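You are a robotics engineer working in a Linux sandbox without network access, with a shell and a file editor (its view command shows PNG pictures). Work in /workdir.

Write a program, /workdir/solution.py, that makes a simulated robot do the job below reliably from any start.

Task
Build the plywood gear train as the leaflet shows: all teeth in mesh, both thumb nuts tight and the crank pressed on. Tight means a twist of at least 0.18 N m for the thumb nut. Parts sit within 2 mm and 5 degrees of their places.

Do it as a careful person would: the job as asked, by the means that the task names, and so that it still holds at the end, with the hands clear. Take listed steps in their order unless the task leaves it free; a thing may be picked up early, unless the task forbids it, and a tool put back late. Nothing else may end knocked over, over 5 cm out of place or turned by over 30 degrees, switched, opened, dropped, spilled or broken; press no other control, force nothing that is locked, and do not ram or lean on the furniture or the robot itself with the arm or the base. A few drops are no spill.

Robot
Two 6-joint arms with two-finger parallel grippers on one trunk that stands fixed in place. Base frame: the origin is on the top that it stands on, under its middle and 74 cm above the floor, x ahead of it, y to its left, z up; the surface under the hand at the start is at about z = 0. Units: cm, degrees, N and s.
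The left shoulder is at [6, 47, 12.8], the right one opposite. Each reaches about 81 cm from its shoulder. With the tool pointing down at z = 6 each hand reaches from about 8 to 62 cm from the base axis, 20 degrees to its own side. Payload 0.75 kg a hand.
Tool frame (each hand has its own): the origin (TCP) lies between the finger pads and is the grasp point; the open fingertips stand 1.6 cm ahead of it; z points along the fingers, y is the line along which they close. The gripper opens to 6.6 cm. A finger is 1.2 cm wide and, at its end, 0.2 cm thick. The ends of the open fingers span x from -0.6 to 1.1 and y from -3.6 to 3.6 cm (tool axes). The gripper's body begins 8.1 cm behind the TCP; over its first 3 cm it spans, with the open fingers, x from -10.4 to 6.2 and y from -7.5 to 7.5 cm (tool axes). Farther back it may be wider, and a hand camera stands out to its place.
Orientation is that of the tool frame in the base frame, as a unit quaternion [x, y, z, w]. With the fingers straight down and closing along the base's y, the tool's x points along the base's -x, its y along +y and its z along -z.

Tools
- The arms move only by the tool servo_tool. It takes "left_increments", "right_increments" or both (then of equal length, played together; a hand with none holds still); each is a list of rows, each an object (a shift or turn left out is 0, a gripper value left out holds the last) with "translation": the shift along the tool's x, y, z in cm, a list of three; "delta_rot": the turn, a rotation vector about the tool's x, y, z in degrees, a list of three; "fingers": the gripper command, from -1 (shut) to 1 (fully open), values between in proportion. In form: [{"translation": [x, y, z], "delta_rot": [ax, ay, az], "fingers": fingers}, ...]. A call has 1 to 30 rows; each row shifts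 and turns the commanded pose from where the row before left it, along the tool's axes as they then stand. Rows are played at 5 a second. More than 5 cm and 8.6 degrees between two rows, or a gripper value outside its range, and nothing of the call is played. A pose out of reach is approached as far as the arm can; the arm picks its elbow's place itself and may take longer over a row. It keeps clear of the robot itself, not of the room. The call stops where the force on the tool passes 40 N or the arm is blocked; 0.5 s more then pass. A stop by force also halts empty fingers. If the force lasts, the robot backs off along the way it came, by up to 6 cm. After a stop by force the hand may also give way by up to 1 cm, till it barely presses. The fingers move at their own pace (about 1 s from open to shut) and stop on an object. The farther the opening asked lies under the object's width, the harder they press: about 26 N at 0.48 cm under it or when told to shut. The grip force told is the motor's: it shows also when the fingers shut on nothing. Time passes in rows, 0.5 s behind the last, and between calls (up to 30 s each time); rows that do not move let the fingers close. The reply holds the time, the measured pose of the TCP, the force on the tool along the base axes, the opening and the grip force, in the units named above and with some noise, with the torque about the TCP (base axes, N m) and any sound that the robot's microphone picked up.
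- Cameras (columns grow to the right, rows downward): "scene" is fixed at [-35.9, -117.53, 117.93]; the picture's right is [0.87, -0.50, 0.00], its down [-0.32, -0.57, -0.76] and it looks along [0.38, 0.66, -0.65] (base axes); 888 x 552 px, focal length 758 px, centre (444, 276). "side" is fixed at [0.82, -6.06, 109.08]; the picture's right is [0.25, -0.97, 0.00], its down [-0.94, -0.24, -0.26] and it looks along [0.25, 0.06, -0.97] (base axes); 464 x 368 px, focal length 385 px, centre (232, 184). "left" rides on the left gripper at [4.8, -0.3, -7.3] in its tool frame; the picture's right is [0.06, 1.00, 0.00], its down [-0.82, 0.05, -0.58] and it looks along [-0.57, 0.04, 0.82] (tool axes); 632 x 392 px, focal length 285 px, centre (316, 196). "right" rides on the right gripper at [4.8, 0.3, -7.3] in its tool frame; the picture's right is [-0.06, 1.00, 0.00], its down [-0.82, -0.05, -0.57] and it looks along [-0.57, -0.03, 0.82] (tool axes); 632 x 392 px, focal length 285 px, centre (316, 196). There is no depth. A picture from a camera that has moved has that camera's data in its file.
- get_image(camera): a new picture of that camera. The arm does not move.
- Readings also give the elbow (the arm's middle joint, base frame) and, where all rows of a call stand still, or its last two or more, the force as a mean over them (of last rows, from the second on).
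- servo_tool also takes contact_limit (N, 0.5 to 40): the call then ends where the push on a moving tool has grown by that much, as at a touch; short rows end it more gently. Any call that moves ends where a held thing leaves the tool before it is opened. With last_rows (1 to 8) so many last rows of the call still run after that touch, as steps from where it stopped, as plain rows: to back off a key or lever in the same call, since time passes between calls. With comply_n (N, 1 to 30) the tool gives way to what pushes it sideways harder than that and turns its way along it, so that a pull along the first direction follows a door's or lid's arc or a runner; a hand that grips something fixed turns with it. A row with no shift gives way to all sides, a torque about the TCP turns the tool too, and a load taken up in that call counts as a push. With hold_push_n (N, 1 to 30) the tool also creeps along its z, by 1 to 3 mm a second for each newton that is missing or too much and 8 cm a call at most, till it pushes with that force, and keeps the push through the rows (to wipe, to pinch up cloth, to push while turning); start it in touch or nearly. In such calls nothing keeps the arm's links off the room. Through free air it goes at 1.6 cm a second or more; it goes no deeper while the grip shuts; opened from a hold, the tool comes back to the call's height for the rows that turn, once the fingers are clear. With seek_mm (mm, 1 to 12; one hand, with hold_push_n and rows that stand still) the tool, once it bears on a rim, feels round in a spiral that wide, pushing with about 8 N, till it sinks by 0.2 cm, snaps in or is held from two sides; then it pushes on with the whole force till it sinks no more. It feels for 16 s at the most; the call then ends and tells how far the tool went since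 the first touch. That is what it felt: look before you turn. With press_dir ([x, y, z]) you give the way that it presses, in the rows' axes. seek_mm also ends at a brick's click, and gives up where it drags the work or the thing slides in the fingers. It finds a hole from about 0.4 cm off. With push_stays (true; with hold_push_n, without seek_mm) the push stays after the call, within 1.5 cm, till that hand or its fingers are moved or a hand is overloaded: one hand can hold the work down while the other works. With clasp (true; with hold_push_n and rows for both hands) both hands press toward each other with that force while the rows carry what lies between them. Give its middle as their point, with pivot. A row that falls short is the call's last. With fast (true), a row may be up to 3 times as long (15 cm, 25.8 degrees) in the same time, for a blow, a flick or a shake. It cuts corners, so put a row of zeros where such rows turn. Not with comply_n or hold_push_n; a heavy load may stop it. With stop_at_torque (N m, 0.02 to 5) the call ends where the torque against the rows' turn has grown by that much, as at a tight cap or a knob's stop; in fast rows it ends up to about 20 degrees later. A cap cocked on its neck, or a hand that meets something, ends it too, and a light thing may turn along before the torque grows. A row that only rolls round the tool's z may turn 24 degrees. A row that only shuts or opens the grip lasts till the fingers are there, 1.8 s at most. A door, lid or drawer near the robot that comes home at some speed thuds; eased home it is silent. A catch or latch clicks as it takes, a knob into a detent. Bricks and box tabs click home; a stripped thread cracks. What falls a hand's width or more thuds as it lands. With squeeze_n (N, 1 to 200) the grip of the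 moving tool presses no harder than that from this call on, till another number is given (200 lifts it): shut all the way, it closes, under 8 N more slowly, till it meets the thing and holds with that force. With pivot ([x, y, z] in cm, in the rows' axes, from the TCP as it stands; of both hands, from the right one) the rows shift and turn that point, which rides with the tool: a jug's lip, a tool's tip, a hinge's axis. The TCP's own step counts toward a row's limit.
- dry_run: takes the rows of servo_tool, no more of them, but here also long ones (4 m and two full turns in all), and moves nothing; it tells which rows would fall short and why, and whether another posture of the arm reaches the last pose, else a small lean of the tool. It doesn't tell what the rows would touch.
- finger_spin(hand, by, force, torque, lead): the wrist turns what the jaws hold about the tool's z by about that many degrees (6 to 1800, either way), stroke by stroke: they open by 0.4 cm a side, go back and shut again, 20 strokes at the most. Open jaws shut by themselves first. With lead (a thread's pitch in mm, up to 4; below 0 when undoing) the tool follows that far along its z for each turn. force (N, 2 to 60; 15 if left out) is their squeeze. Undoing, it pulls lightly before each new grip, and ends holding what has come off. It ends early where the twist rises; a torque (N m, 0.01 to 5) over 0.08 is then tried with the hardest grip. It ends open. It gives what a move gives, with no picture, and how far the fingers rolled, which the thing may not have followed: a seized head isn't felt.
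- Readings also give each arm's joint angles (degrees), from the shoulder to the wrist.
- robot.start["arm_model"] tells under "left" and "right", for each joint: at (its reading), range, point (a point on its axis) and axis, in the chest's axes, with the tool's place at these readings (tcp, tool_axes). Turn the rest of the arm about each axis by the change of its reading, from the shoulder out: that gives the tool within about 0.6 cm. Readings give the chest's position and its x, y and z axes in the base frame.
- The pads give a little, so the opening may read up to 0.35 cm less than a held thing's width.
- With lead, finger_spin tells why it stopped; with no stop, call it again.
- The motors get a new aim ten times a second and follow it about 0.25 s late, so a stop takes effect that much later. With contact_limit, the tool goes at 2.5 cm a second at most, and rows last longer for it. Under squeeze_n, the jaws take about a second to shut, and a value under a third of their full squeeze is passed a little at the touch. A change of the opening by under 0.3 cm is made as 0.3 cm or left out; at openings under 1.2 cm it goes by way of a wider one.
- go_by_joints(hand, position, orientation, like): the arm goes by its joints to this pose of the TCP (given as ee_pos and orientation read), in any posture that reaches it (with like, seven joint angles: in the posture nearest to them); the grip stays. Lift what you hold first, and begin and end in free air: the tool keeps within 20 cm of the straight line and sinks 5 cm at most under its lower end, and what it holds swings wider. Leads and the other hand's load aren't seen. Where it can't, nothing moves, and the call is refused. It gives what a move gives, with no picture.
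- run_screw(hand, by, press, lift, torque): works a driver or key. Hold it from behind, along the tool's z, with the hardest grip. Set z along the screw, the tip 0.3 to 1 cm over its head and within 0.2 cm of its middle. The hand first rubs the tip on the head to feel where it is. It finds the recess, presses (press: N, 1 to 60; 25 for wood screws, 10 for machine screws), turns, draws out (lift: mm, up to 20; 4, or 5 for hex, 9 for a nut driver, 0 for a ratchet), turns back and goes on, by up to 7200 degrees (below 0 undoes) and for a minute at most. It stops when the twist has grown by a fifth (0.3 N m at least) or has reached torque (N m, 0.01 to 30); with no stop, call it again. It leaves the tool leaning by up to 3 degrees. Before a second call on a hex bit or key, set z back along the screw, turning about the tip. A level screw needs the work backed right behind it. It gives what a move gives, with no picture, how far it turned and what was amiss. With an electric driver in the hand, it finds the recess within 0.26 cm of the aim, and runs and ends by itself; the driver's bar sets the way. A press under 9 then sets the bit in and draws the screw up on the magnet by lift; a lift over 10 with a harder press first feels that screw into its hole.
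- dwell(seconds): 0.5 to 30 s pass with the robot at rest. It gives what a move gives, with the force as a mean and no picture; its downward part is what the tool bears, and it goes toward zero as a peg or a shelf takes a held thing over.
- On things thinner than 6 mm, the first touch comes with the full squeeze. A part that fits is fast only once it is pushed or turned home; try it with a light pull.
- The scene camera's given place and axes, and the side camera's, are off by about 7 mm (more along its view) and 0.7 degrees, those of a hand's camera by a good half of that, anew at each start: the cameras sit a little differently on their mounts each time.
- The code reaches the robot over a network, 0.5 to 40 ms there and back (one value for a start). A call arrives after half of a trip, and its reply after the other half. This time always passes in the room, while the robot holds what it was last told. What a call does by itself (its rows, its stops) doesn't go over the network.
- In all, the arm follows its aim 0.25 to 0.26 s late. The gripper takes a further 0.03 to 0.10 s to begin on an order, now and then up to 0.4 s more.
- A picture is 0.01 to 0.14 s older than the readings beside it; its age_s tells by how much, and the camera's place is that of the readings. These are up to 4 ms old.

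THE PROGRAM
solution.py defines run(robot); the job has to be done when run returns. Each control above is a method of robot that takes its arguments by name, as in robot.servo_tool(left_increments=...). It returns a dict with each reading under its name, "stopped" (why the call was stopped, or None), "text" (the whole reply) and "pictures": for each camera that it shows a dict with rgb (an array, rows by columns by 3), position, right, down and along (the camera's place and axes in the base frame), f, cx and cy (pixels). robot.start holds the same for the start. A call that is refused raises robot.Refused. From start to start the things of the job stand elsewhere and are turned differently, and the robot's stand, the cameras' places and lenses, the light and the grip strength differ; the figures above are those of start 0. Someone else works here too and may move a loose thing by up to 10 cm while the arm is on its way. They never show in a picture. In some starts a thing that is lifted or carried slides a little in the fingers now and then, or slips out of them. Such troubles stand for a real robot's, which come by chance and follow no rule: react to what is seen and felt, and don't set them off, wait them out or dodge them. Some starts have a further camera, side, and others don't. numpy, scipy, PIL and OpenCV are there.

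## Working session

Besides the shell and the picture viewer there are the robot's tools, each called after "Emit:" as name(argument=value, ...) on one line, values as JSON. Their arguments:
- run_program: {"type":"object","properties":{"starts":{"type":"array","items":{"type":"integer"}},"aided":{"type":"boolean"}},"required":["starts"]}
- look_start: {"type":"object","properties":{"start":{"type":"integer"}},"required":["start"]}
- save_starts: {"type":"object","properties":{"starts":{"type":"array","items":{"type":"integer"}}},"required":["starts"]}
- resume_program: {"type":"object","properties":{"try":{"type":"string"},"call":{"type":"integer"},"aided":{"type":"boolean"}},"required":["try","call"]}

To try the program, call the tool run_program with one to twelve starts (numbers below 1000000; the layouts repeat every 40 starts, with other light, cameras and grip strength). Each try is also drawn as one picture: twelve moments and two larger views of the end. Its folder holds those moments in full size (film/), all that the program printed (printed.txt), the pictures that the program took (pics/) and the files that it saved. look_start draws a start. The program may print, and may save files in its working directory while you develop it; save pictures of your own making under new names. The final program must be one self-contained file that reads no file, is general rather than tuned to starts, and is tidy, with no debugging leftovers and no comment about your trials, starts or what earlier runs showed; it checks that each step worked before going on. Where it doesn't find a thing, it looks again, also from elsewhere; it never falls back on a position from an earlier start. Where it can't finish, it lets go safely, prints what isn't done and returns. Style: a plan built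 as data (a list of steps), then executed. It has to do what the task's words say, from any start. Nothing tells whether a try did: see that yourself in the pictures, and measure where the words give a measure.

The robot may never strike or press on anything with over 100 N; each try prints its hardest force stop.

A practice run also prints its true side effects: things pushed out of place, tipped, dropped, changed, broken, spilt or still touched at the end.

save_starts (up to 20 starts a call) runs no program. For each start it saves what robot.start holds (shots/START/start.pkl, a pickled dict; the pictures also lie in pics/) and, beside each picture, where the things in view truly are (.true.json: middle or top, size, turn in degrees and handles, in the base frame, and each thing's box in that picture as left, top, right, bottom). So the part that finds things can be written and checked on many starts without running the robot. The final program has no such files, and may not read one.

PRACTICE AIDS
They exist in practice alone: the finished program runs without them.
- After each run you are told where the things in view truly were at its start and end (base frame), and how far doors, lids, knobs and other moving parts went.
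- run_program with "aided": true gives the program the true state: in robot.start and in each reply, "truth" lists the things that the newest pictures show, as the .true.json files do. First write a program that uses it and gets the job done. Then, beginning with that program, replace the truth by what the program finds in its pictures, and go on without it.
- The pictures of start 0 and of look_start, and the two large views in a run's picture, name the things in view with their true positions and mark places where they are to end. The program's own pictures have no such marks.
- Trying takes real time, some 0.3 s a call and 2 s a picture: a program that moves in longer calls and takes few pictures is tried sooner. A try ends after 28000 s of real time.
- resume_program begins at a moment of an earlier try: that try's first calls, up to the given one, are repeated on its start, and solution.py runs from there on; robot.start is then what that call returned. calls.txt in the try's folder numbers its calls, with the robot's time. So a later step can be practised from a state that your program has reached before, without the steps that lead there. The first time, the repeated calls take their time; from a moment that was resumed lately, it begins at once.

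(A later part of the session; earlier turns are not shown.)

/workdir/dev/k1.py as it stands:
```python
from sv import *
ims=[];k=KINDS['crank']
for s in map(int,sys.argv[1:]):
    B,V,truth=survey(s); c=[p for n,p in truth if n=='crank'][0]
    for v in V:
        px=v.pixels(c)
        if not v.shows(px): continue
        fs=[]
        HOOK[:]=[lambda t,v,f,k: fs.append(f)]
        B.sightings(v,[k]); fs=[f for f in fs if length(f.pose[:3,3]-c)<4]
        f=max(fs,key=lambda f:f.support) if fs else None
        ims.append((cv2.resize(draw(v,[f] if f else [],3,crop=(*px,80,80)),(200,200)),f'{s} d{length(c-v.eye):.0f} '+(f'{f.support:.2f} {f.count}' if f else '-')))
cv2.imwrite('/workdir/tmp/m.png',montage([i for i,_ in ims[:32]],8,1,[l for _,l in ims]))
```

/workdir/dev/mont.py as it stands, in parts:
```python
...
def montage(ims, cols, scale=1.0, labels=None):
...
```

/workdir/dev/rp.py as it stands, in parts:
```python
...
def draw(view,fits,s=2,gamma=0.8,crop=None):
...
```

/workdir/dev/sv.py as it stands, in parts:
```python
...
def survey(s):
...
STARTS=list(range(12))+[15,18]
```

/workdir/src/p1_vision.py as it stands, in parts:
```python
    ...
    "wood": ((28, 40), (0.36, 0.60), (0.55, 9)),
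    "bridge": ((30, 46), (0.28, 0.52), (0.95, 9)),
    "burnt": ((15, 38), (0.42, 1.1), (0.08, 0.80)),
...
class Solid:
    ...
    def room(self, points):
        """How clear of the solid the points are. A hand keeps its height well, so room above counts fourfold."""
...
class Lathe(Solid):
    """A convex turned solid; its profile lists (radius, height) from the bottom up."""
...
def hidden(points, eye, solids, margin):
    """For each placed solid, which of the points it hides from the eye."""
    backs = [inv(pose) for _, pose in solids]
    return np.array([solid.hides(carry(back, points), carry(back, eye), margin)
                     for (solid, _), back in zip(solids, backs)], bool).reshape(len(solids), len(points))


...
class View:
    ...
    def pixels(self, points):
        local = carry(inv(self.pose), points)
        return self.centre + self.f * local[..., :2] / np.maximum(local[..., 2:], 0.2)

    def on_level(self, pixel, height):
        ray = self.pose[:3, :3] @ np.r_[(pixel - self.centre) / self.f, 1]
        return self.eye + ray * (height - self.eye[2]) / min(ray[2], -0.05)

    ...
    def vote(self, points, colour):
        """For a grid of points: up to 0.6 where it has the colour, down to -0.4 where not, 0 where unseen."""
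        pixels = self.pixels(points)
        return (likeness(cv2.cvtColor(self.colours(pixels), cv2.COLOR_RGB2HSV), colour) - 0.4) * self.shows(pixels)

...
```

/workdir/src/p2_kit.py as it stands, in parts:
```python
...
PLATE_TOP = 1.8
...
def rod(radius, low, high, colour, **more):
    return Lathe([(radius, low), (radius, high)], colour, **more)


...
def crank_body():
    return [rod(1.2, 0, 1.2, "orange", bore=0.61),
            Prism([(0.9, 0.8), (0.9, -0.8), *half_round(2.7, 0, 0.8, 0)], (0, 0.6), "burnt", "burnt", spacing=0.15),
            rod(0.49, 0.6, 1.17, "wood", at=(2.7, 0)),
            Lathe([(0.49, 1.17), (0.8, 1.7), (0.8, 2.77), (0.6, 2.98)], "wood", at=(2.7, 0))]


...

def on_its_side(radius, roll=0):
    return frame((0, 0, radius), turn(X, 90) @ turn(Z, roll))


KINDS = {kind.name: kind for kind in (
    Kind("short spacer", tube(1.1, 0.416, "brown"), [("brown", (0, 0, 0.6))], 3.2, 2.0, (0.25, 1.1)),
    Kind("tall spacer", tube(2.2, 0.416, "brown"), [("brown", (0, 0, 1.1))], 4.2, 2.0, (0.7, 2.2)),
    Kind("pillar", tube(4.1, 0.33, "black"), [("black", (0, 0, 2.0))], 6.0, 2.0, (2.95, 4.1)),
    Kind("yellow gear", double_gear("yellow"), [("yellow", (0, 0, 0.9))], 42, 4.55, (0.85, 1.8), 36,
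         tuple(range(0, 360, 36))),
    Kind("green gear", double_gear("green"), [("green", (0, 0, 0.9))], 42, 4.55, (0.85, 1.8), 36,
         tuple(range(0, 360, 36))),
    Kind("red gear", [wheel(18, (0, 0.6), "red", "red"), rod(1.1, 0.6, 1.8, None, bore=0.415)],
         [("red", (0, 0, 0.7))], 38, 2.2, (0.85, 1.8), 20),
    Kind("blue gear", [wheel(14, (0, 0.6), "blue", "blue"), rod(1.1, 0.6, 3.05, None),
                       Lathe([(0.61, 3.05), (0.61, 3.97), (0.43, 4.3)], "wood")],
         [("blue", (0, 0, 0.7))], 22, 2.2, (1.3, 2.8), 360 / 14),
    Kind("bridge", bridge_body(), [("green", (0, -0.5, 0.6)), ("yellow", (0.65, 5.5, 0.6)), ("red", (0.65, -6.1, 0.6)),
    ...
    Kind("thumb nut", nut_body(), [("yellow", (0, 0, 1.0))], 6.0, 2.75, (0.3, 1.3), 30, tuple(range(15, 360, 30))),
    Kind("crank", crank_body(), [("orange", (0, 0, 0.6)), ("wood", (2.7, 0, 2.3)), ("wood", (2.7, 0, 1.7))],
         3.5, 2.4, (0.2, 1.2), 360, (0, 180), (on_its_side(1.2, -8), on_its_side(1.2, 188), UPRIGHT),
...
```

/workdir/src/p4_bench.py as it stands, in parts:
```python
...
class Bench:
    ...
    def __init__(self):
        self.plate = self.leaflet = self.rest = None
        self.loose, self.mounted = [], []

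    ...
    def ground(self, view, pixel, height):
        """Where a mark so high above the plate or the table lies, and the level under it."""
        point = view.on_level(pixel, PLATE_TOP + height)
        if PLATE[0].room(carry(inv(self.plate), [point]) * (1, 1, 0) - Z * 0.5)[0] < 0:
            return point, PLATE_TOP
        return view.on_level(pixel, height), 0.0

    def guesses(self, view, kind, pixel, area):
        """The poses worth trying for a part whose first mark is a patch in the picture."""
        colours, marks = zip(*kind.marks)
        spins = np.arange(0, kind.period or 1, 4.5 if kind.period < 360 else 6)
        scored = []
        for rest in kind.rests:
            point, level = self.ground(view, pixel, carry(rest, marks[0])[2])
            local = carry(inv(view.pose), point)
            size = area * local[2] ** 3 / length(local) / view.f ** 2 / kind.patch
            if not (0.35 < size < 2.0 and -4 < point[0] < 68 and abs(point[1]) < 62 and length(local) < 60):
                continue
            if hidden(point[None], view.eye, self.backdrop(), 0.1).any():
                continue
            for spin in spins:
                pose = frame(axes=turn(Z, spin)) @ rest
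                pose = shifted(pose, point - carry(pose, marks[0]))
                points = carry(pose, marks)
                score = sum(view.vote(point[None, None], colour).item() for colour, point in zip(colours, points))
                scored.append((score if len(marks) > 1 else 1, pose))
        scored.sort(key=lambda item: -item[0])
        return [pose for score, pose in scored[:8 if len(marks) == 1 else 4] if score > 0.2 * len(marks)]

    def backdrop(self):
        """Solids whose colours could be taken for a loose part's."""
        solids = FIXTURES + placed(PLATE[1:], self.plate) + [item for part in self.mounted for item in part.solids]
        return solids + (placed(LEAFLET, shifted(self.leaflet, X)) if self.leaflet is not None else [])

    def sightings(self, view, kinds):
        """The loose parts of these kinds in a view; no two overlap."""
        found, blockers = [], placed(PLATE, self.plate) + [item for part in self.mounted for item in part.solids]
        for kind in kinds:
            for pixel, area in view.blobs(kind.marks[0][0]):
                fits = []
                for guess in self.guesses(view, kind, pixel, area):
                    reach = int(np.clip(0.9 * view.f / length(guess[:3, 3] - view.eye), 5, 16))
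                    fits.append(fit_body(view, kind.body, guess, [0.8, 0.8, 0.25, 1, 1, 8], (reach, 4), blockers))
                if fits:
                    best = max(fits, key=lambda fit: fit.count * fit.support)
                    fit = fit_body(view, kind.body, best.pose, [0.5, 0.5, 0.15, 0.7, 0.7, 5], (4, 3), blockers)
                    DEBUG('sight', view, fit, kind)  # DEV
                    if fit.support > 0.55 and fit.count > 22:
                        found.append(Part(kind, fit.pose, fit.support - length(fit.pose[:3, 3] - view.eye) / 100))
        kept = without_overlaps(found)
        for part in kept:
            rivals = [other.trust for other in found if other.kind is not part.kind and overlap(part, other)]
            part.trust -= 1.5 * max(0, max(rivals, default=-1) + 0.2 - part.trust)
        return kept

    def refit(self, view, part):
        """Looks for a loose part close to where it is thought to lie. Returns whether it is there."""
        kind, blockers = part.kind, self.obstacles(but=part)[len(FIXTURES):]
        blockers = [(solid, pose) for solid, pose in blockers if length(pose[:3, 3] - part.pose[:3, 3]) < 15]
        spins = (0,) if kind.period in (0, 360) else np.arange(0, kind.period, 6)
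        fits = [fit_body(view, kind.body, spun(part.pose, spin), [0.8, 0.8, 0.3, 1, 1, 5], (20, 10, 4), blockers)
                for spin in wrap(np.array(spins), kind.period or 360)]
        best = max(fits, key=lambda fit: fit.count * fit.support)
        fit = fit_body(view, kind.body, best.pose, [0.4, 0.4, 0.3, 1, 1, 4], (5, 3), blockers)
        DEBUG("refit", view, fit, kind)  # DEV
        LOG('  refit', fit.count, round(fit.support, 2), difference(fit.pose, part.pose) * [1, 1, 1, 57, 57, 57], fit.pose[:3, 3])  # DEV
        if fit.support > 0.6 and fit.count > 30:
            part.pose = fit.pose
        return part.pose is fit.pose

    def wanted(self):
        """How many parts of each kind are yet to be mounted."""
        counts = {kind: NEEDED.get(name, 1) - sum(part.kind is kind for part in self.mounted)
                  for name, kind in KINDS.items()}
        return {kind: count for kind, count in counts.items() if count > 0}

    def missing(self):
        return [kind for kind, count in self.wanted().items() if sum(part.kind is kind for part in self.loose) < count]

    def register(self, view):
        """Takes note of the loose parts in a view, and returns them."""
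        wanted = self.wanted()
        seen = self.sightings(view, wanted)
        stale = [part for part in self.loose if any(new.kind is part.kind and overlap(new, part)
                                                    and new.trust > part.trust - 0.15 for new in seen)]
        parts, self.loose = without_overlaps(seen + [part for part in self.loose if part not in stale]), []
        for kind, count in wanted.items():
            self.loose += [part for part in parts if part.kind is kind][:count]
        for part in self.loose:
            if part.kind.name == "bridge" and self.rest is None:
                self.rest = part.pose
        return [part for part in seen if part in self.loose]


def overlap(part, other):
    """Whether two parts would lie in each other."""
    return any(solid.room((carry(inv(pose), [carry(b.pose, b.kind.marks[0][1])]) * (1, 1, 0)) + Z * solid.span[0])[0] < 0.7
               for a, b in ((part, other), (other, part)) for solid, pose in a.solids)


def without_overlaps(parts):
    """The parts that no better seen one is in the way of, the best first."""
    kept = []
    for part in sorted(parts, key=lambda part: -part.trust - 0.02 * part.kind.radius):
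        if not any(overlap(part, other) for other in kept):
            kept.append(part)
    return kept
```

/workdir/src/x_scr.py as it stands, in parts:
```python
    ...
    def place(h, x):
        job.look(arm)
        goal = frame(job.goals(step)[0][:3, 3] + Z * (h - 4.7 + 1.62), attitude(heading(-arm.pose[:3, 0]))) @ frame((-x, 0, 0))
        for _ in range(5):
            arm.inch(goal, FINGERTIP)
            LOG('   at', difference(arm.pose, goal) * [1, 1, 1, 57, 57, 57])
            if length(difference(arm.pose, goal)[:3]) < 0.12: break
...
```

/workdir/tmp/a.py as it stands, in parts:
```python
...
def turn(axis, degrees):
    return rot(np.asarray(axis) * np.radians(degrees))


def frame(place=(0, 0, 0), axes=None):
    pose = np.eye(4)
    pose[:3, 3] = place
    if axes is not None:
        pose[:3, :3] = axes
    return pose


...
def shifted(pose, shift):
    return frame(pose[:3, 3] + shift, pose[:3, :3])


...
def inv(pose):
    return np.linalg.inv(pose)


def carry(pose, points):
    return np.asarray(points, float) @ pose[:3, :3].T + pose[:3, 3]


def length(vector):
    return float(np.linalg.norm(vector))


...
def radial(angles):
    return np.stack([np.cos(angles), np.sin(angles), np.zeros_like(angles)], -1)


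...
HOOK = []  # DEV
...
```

View /workdir/tmp/m.png

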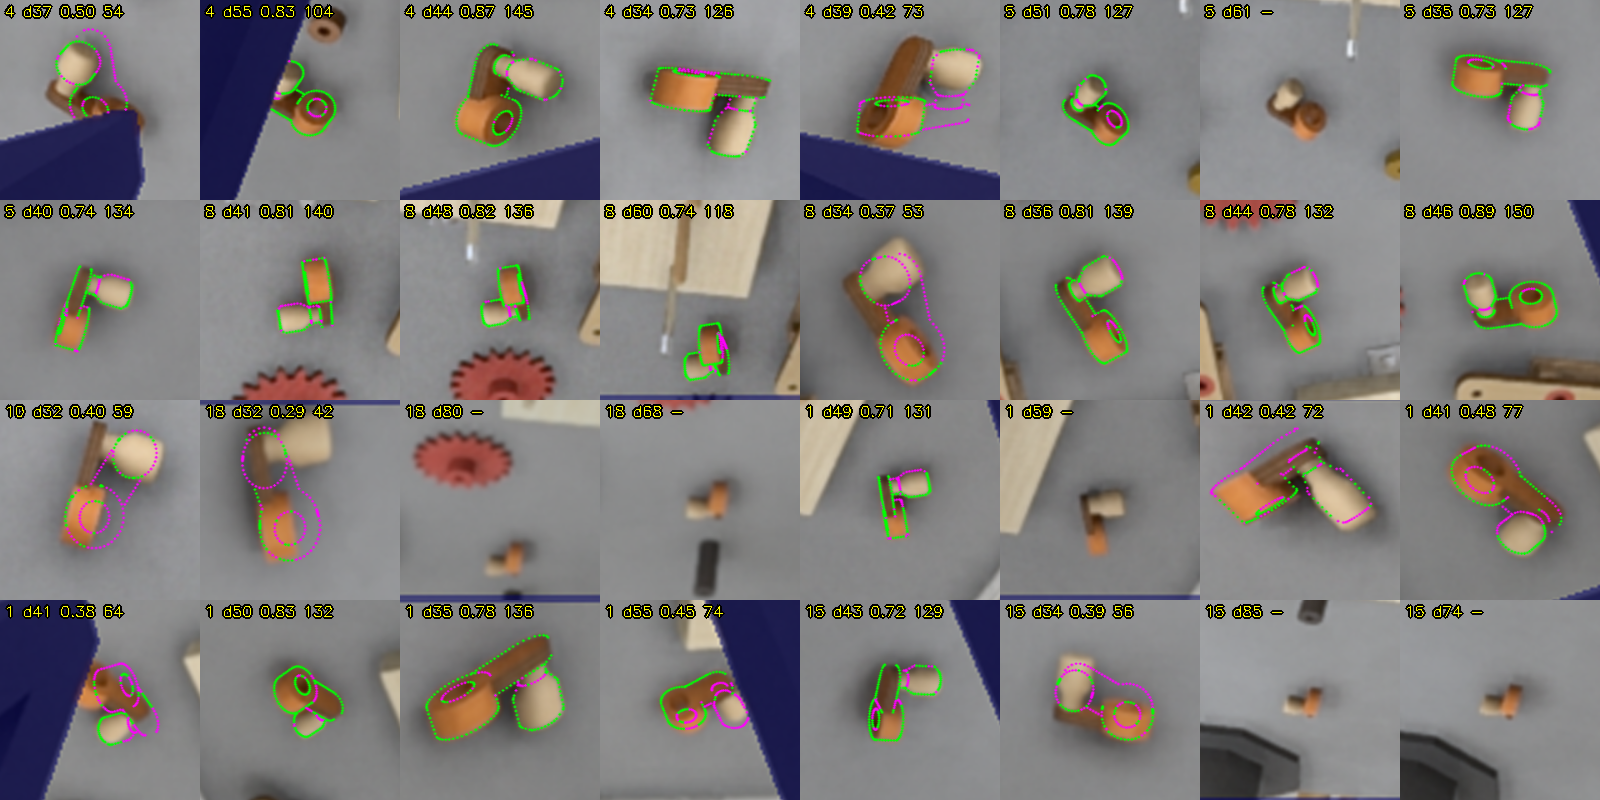

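```bash
cd /workdir; python - <<'E'
p='/workdir/src/p4_bench.py'; t=open(p).read()
a=t.index('    def guesses(self'); b=t.index('    def backdrop')
t=t[:a]+'''    def guesses(self, view, kind, pixel, area):
        """The poses worth trying for a part whose first mark is a patch in the picture."""
        colours, marks = zip(*kind.marks)
        steps = np.arange(-7, 8) * 0.08 * np.sqrt(kind.patch) / 2
        shifts = np.array([(x, y, 0) for x in steps for y in steps])
        for rest in kind.rests:
            point = self.ground(view, pixel, carry(rest, marks[0])[2])
            local = carry(inv(view.pose), point)
            size = area * local[2] ** 3 / length(local) / view.f ** 2 / kind.patch
            if not (0.3 < size < 2.0 and -4 < point[0] < 68 and abs(point[1]) < 64 and length(local) < 60):
                continue
            if hidden(point[None], view.eye, self.backdrop(), 0.1).any():
                continue
            spins = np.arange(0, (kind.period or 1) if rest[2, 2] > 0.9 else 360, 4.5)
            poses = [frame(axes=turn(Z, spin)) @ rest for spin in spins]
            poses = [shifted(pose, point - carry(pose, marks[0])) for pose in poses]
            points = np.array([carry(pose, marks) for pose in poses])[:, None] + shifts[:, None]
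            scores = np.mean([view.vote(points[:, :, k], colour) for k, colour in enumerate(colours)], axis=0)
            scores -= 0.05 * np.linalg.norm(shifts, axis=1)
            best = scores.max(1)
            for k in np.argsort(-best)[:8] if len(spins) < 10 else np.argsort(-best)[:9:3]:
                if best[k] > 0.12:
                    yield shifted(poses[k], shifts[scores[k].argmax()])

'''+t[b:]
t=t.replace('''        """Where a mark so high above the plate or the table lies, and the level under it."""''','''        """Where a mark so high above the plate or the table lies."""''')
t=t.replace('''            return point, PLATE_TOP
        return view.on_level(pixel, height), 0.0''','''            return point
        return view.on_level(pixel, height)''')
t=t.replace('''                    if fit.support > 0.55 and fit.count > 22:''','''                    if fit.count > 22 and fit.support > (0.6 if fit.count < 100 else 0.5):''')
t=t.replace('''        """The loose parts of these kinds in a view; no two overlap."""''','''        """What looks like loose parts of these kinds in a view. Where two kinds suit, both are trusted less."""''')
a=t.index('        kept = without_overlaps(found)'); b=t.index('    def refit(')
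t=t[:a]+'''        rivals = [max((other.trust for other in found if other.kind is not part.kind and overlap(part, other)),
                      default=-1) for part in found]
        return [replace(part, trust=part.trust - 1.5 * max(0, rival + 0.2 - part.trust))
                for part, rival in zip(found, rivals)]

'''+t[b:]
a=t.index('    def register(self')
t=t[:a]+'''    def register(self, view):
        """Takes note of the loose parts in a view."""
        self.noted += self.sightings(view, self.wanted())
        self.sort_out()

    def sort_out(self):
        """Takes the best seen of all that was noted to be the loose parts, as far as they have room."""
        wanted, self.loose = self.wanted(), []
        for part in sorted(self.noted, key=lambda part: -part.trust - 0.04 * part.kind.radius):
            if wanted.get(part.kind) and not any(overlap(part, other) for other in self.loose):
                wanted[part.kind] -= 1
                self.loose.append(part)
                if part.kind.name == "bridge" and self.rest is None:
                    self.rest = part.pose

    def forget(self, part):
        """Strikes out all sightings of a part at its place."""
        self.noted = [other for other in self.noted if not (other.kind is part.kind and overlap(part, other))]
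        self.loose = [other for other in self.loose if other in self.noted]


def overlap(part, other):
    """Whether two parts would lie in each other."""
    for a, b in ((part, other), (other, part)):
        middle = carry(b.pose, [b.kind.marks[0][1]])
        for solid, pose in a.solids:
            level = middle * (1, 1, 0) + Z * carry(pose, Z * np.mean(solid.span))[2]
            if solid.room(carry(inv(pose), level))[0] < 0.7:
                return True
    return False
'''
t=t.replace("        self.loose, self.mounted = [], []","        self.noted, self.loose, self.mounted = [], [], []")
open(p,'w').write(t)

p='/workdir/src/p2_kit.py'; t=open(p).read()
t=t.replace('''def on_its_side(''','''def disc_marks(colour, radius):
    return [(colour, (0, 0, 0.8))] + [(colour, radius * out + 0.6 * Z) for out in radial(np.arange(16) * np.pi / 8)]


def on_its_side(''')
t=t.replace('[("yellow", (0, 0, 0.9))]','disc_marks("yellow", 3.4)').replace('[("green", (0, 0, 0.9))]','disc_marks("green", 3.4)')
t=t.replace('[("red", (0, 0, 0.7))]','disc_marks("red", 3.0)').replace('[("blue", (0, 0, 0.7))]','disc_marks("blue", 2.2)')
t=t.replace('''[("orange", (0, 0, 0.6)), ("wood", (2.7, 0, 2.3)), ("wood", (2.7, 0, 1.7))],''','''[("orange", (0, 0, 0.6)), ("orange", (-0.8, 0, 0.6)), ("burnt", (1.9, 0, 0.2)),
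                                 ("burnt", (3.1, 0, 0.2)), ("knob", (2.7, 0, 2.7)), ("knob", (2.7, 0, 1.9))],''')
t=t.replace('''            rod(0.49, 0.6, 1.17, "wood", at=(2.7, 0)),
            Lathe([(0.49, 1.17), (0.8, 1.7), (0.8, 2.77), (0.6, 2.98)], "wood", at=(2.7, 0))]''','''            rod(0.49, 0.6, 1.17, "knob", at=(2.7, 0)),
            Lathe([(0.49, 1.17), (0.8, 1.7), (0.8, 2.77), (0.6, 2.98)], "knob", at=(2.7, 0))]''')
open(p,'w').write(t)
p='/workdir/src/p1_vision.py'; t=open(p).read()
t=t.replace('''    "bridge": (''','''    "knob": ((26, 44), (0.22, 0.56), (0.55, 9)),
    "bridge": (''')
open(p,'w').write(t)
E
cd dev; cat > s3.py <<'E'
from sv import *
import time
for s in STARTS:
    B,V,truth=survey(s); t=time.time()
    for v in V: B.register(v)
    out=[]
    for p in sorted(B.loose,key=lambda p:list(KINDS).index(p.kind.name)):
        c=carry(p.pose,[1.15,0,1.5] if p.kind.name=='crank' else [0,0,0]); d=min(length((q-c)[:2]) for n,q in truth if n==p.kind.name)
        out.append(f'{p.kind.name[:3]} {p.trust:.2f}'+(f'!!{d:.1f}' if d>1.5 else ''))
    false=[f'{p.kind.name[:5]} {p.trust:.2f}' for p in B.noted if p.trust>0.1 and min(length((q-p.pose[:3,3])[:2]) for n,q in truth if n==p.kind.name)>3]
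    print(s,round(time.time()-t),[k.name for k in B.missing()],' '.join(out),'FALSE',false)
E
python s3.py; python k1.py 4 5 8 10 18 1 15
```

```text
0 12 [] sho 0.52 tal 0.45 pil 0.61 pil 0.59 yel 0.39 gre 0.28 red 0.43 blu 0.41 bri 0.47 thu 0.58 thu 0.56 cra 0.37 FALSE []
1 11 [] sho 0.53 tal 0.36 pil 0.59 pil 0.56 yel 0.18 gre 0.36 red 0.49 blu 0.36 bri 0.50 thu 0.60 thu 0.53 cra 0.44 FALSE ['tall  0.39', 'short 0.31']
2 10 ['green gear', 'red gear'] sho 0.33 tal 0.46 pil 0.55 pil 0.53 yel 0.37 blu 0.33 bri 0.48 thu 0.66 thu 0.54 cra 0.58 FALSE []
3 13 [] sho 0.54 tal 0.44 pil 0.59 pil 0.51 yel 0.41 gre 0.30 red 0.41 blu 0.38 bri 0.48 thu 0.65 thu 0.50 cra 0.48 FALSE []
4 11 [] sho 0.54 tal 0.44 pil 0.59 pil 0.52 yel 0.26 gre 0.45 red 0.47 blu 0.40 bri 0.54 thu 0.66 thu 0.58 cra 0.42 FALSE []
5 10 [] sho 0.59 tal 0.41 pil 0.59 pil 0.57 yel 0.37 gre 0.32 red 0.36 blu 0.46 bri 0.54 thu 0.58 thu 0.52 cra 0.43 FALSE ['thumb 0.23']
6 10 ['yellow gear'] sho 0.40 tal 0.46 pil 0.58 pil 0.57 gre 0.32 red 0.38 blu 0.40 bri 0.49 thu 0.56 thu 0.54 cra 0.48 FALSE ['short 0.27']
7 10 ['thumb nut'] sho 0.57 tal 0.46 pil 0.60 pil 0.55 yel 0.44 gre 0.36 red 0.46 blu 0.34 bri 0.41 thu 0.64 cra 0.44 FALSE []
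8 12 ['green gear'] sho 0.55 tal 0.48 pil 0.58 pil 0.42 yel 0.38 red 0.40 blu 0.39 bri 0.58 thu 0.64 thu 0.63 cra 0.49 FALSE []
9 10 [] sho 0.55 tal 0.50 pil 0.58 pil 0.57 yel 0.37 gre 0.23 red 0.36 blu 0.47 bri 0.38 thu 0.65 thu 0.52 cra 0.44 FALSE []
10 9 [] sho 0.51 tal 0.53 pil 0.59 pil 0.51 yel 0.37 gre 0.41 red 0.40 blu 0.56 bri 0.50 thu 0.60 thu 0.55 cra 0.45 FALSE ['tall  0.37']
11 10 ['blue gear'] sho 0.49 tal 0.48 pil 0.58 pil 0.56 yel 0.36 gre 0.35 red 0.29 bri 0.39 thu 0.59 thu 0.54 cra 0.51 FALSE ['tall  0.18']
15 11 [] sho 0.56 tal 0.51 pil 0.59 pil 0.54 yel 0.39 gre 0.34 red 0.22 blu 0.41 bri 0.42 thu 0.58 thu 0.55 cra 0.52 FALSE []
18 10 ['pillar'] sho 0.54 tal 0.47 pil 0.57 yel 0.42 gre 0.31 red 0.39 blu 0.39 bri 0.42 thu 0.57 thu 0.57 cra 0.41 FALSE ['short 0.17']
```

View /workdir/tmp/m.png

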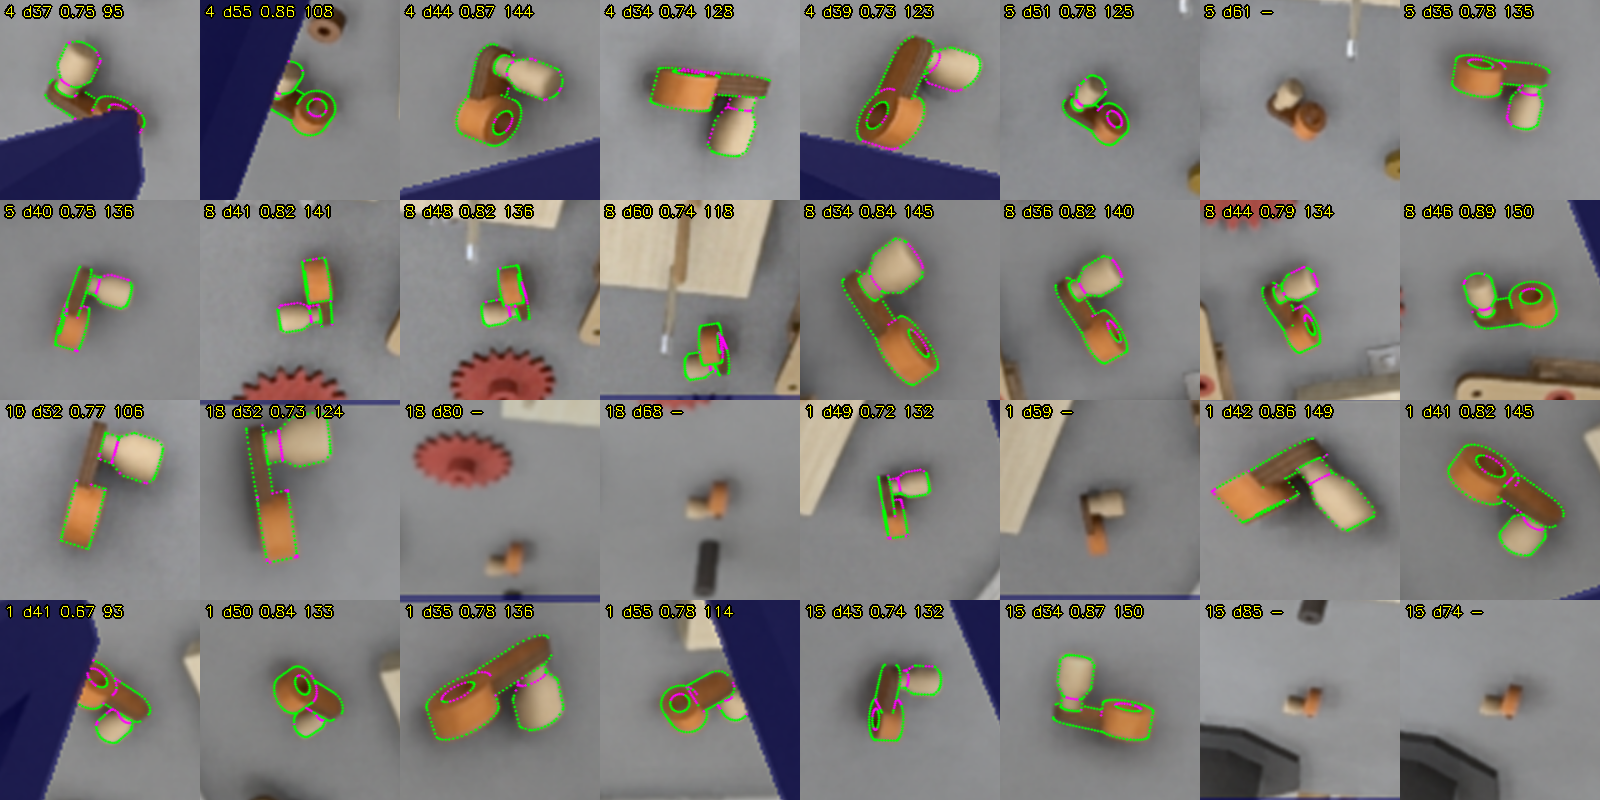

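```bash
cd /workdir/dev; cat > k2.py <<'E'
from sv import *
ims=[]
for s,name,i in ((2,'green gear',0),(2,'red gear',0),(6,'yellow gear',0),(8,'green gear',0),(11,'blue gear',0),(7,'thumb nut',0),(7,'thumb nut',1),(18,'pillar',0)):
    k=KINDS[name];B,V,truth=survey(s); c=[p for n,p in truth if n==name][i]; print(s,name,c)
    for v in V:
        px=v.pixels(c)
        if not (0<px[0]<632 and 0<px[1]<392) or length(c-v.eye)>55 or not v.clear[max(0,int(px[1])-25):int(px[1])+25,max(0,int(px[0])-25):int(px[0])+25].any(): continue
        fs=[]
        HOOK[:]=[lambda t,v,f,k: fs.append(f)]
        B.sightings(v,[k]); fs=[f for f in fs if length(f.pose[:3,3]-c)<4]
        f=max(fs,key=lambda f:f.support) if fs else None
        ims.append((cv2.resize(draw(v,[f] if f else [],2,crop=(*px,120,120)),(200,200)),f'{s} d{length(c-v.eye):.0f} '+(f'{f.support:.2f} {f.count}' if f else '-')))
cv2.imwrite('/workdir/tmp/m.png',montage([i for i,_ in ims[:24]],8,1,[l for _,l in ims]))
E
python k2.py
```

```text
2 green gear [28.4 41.7  0.9]
2 red gear [ 28.1 -44.8   0.9]
6 yellow gear [32.  47.8  0.9]
8 green gear [27.5 43.8  0.9]
11 blue gear [21.5 44.5  2.2]
7 thumb nut [ 11.8 -35.7   0.7]
7 thumb nut [ 30.6 -33.    0.7]
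18 pillar [ 27.7 -56.8   2.1]
```

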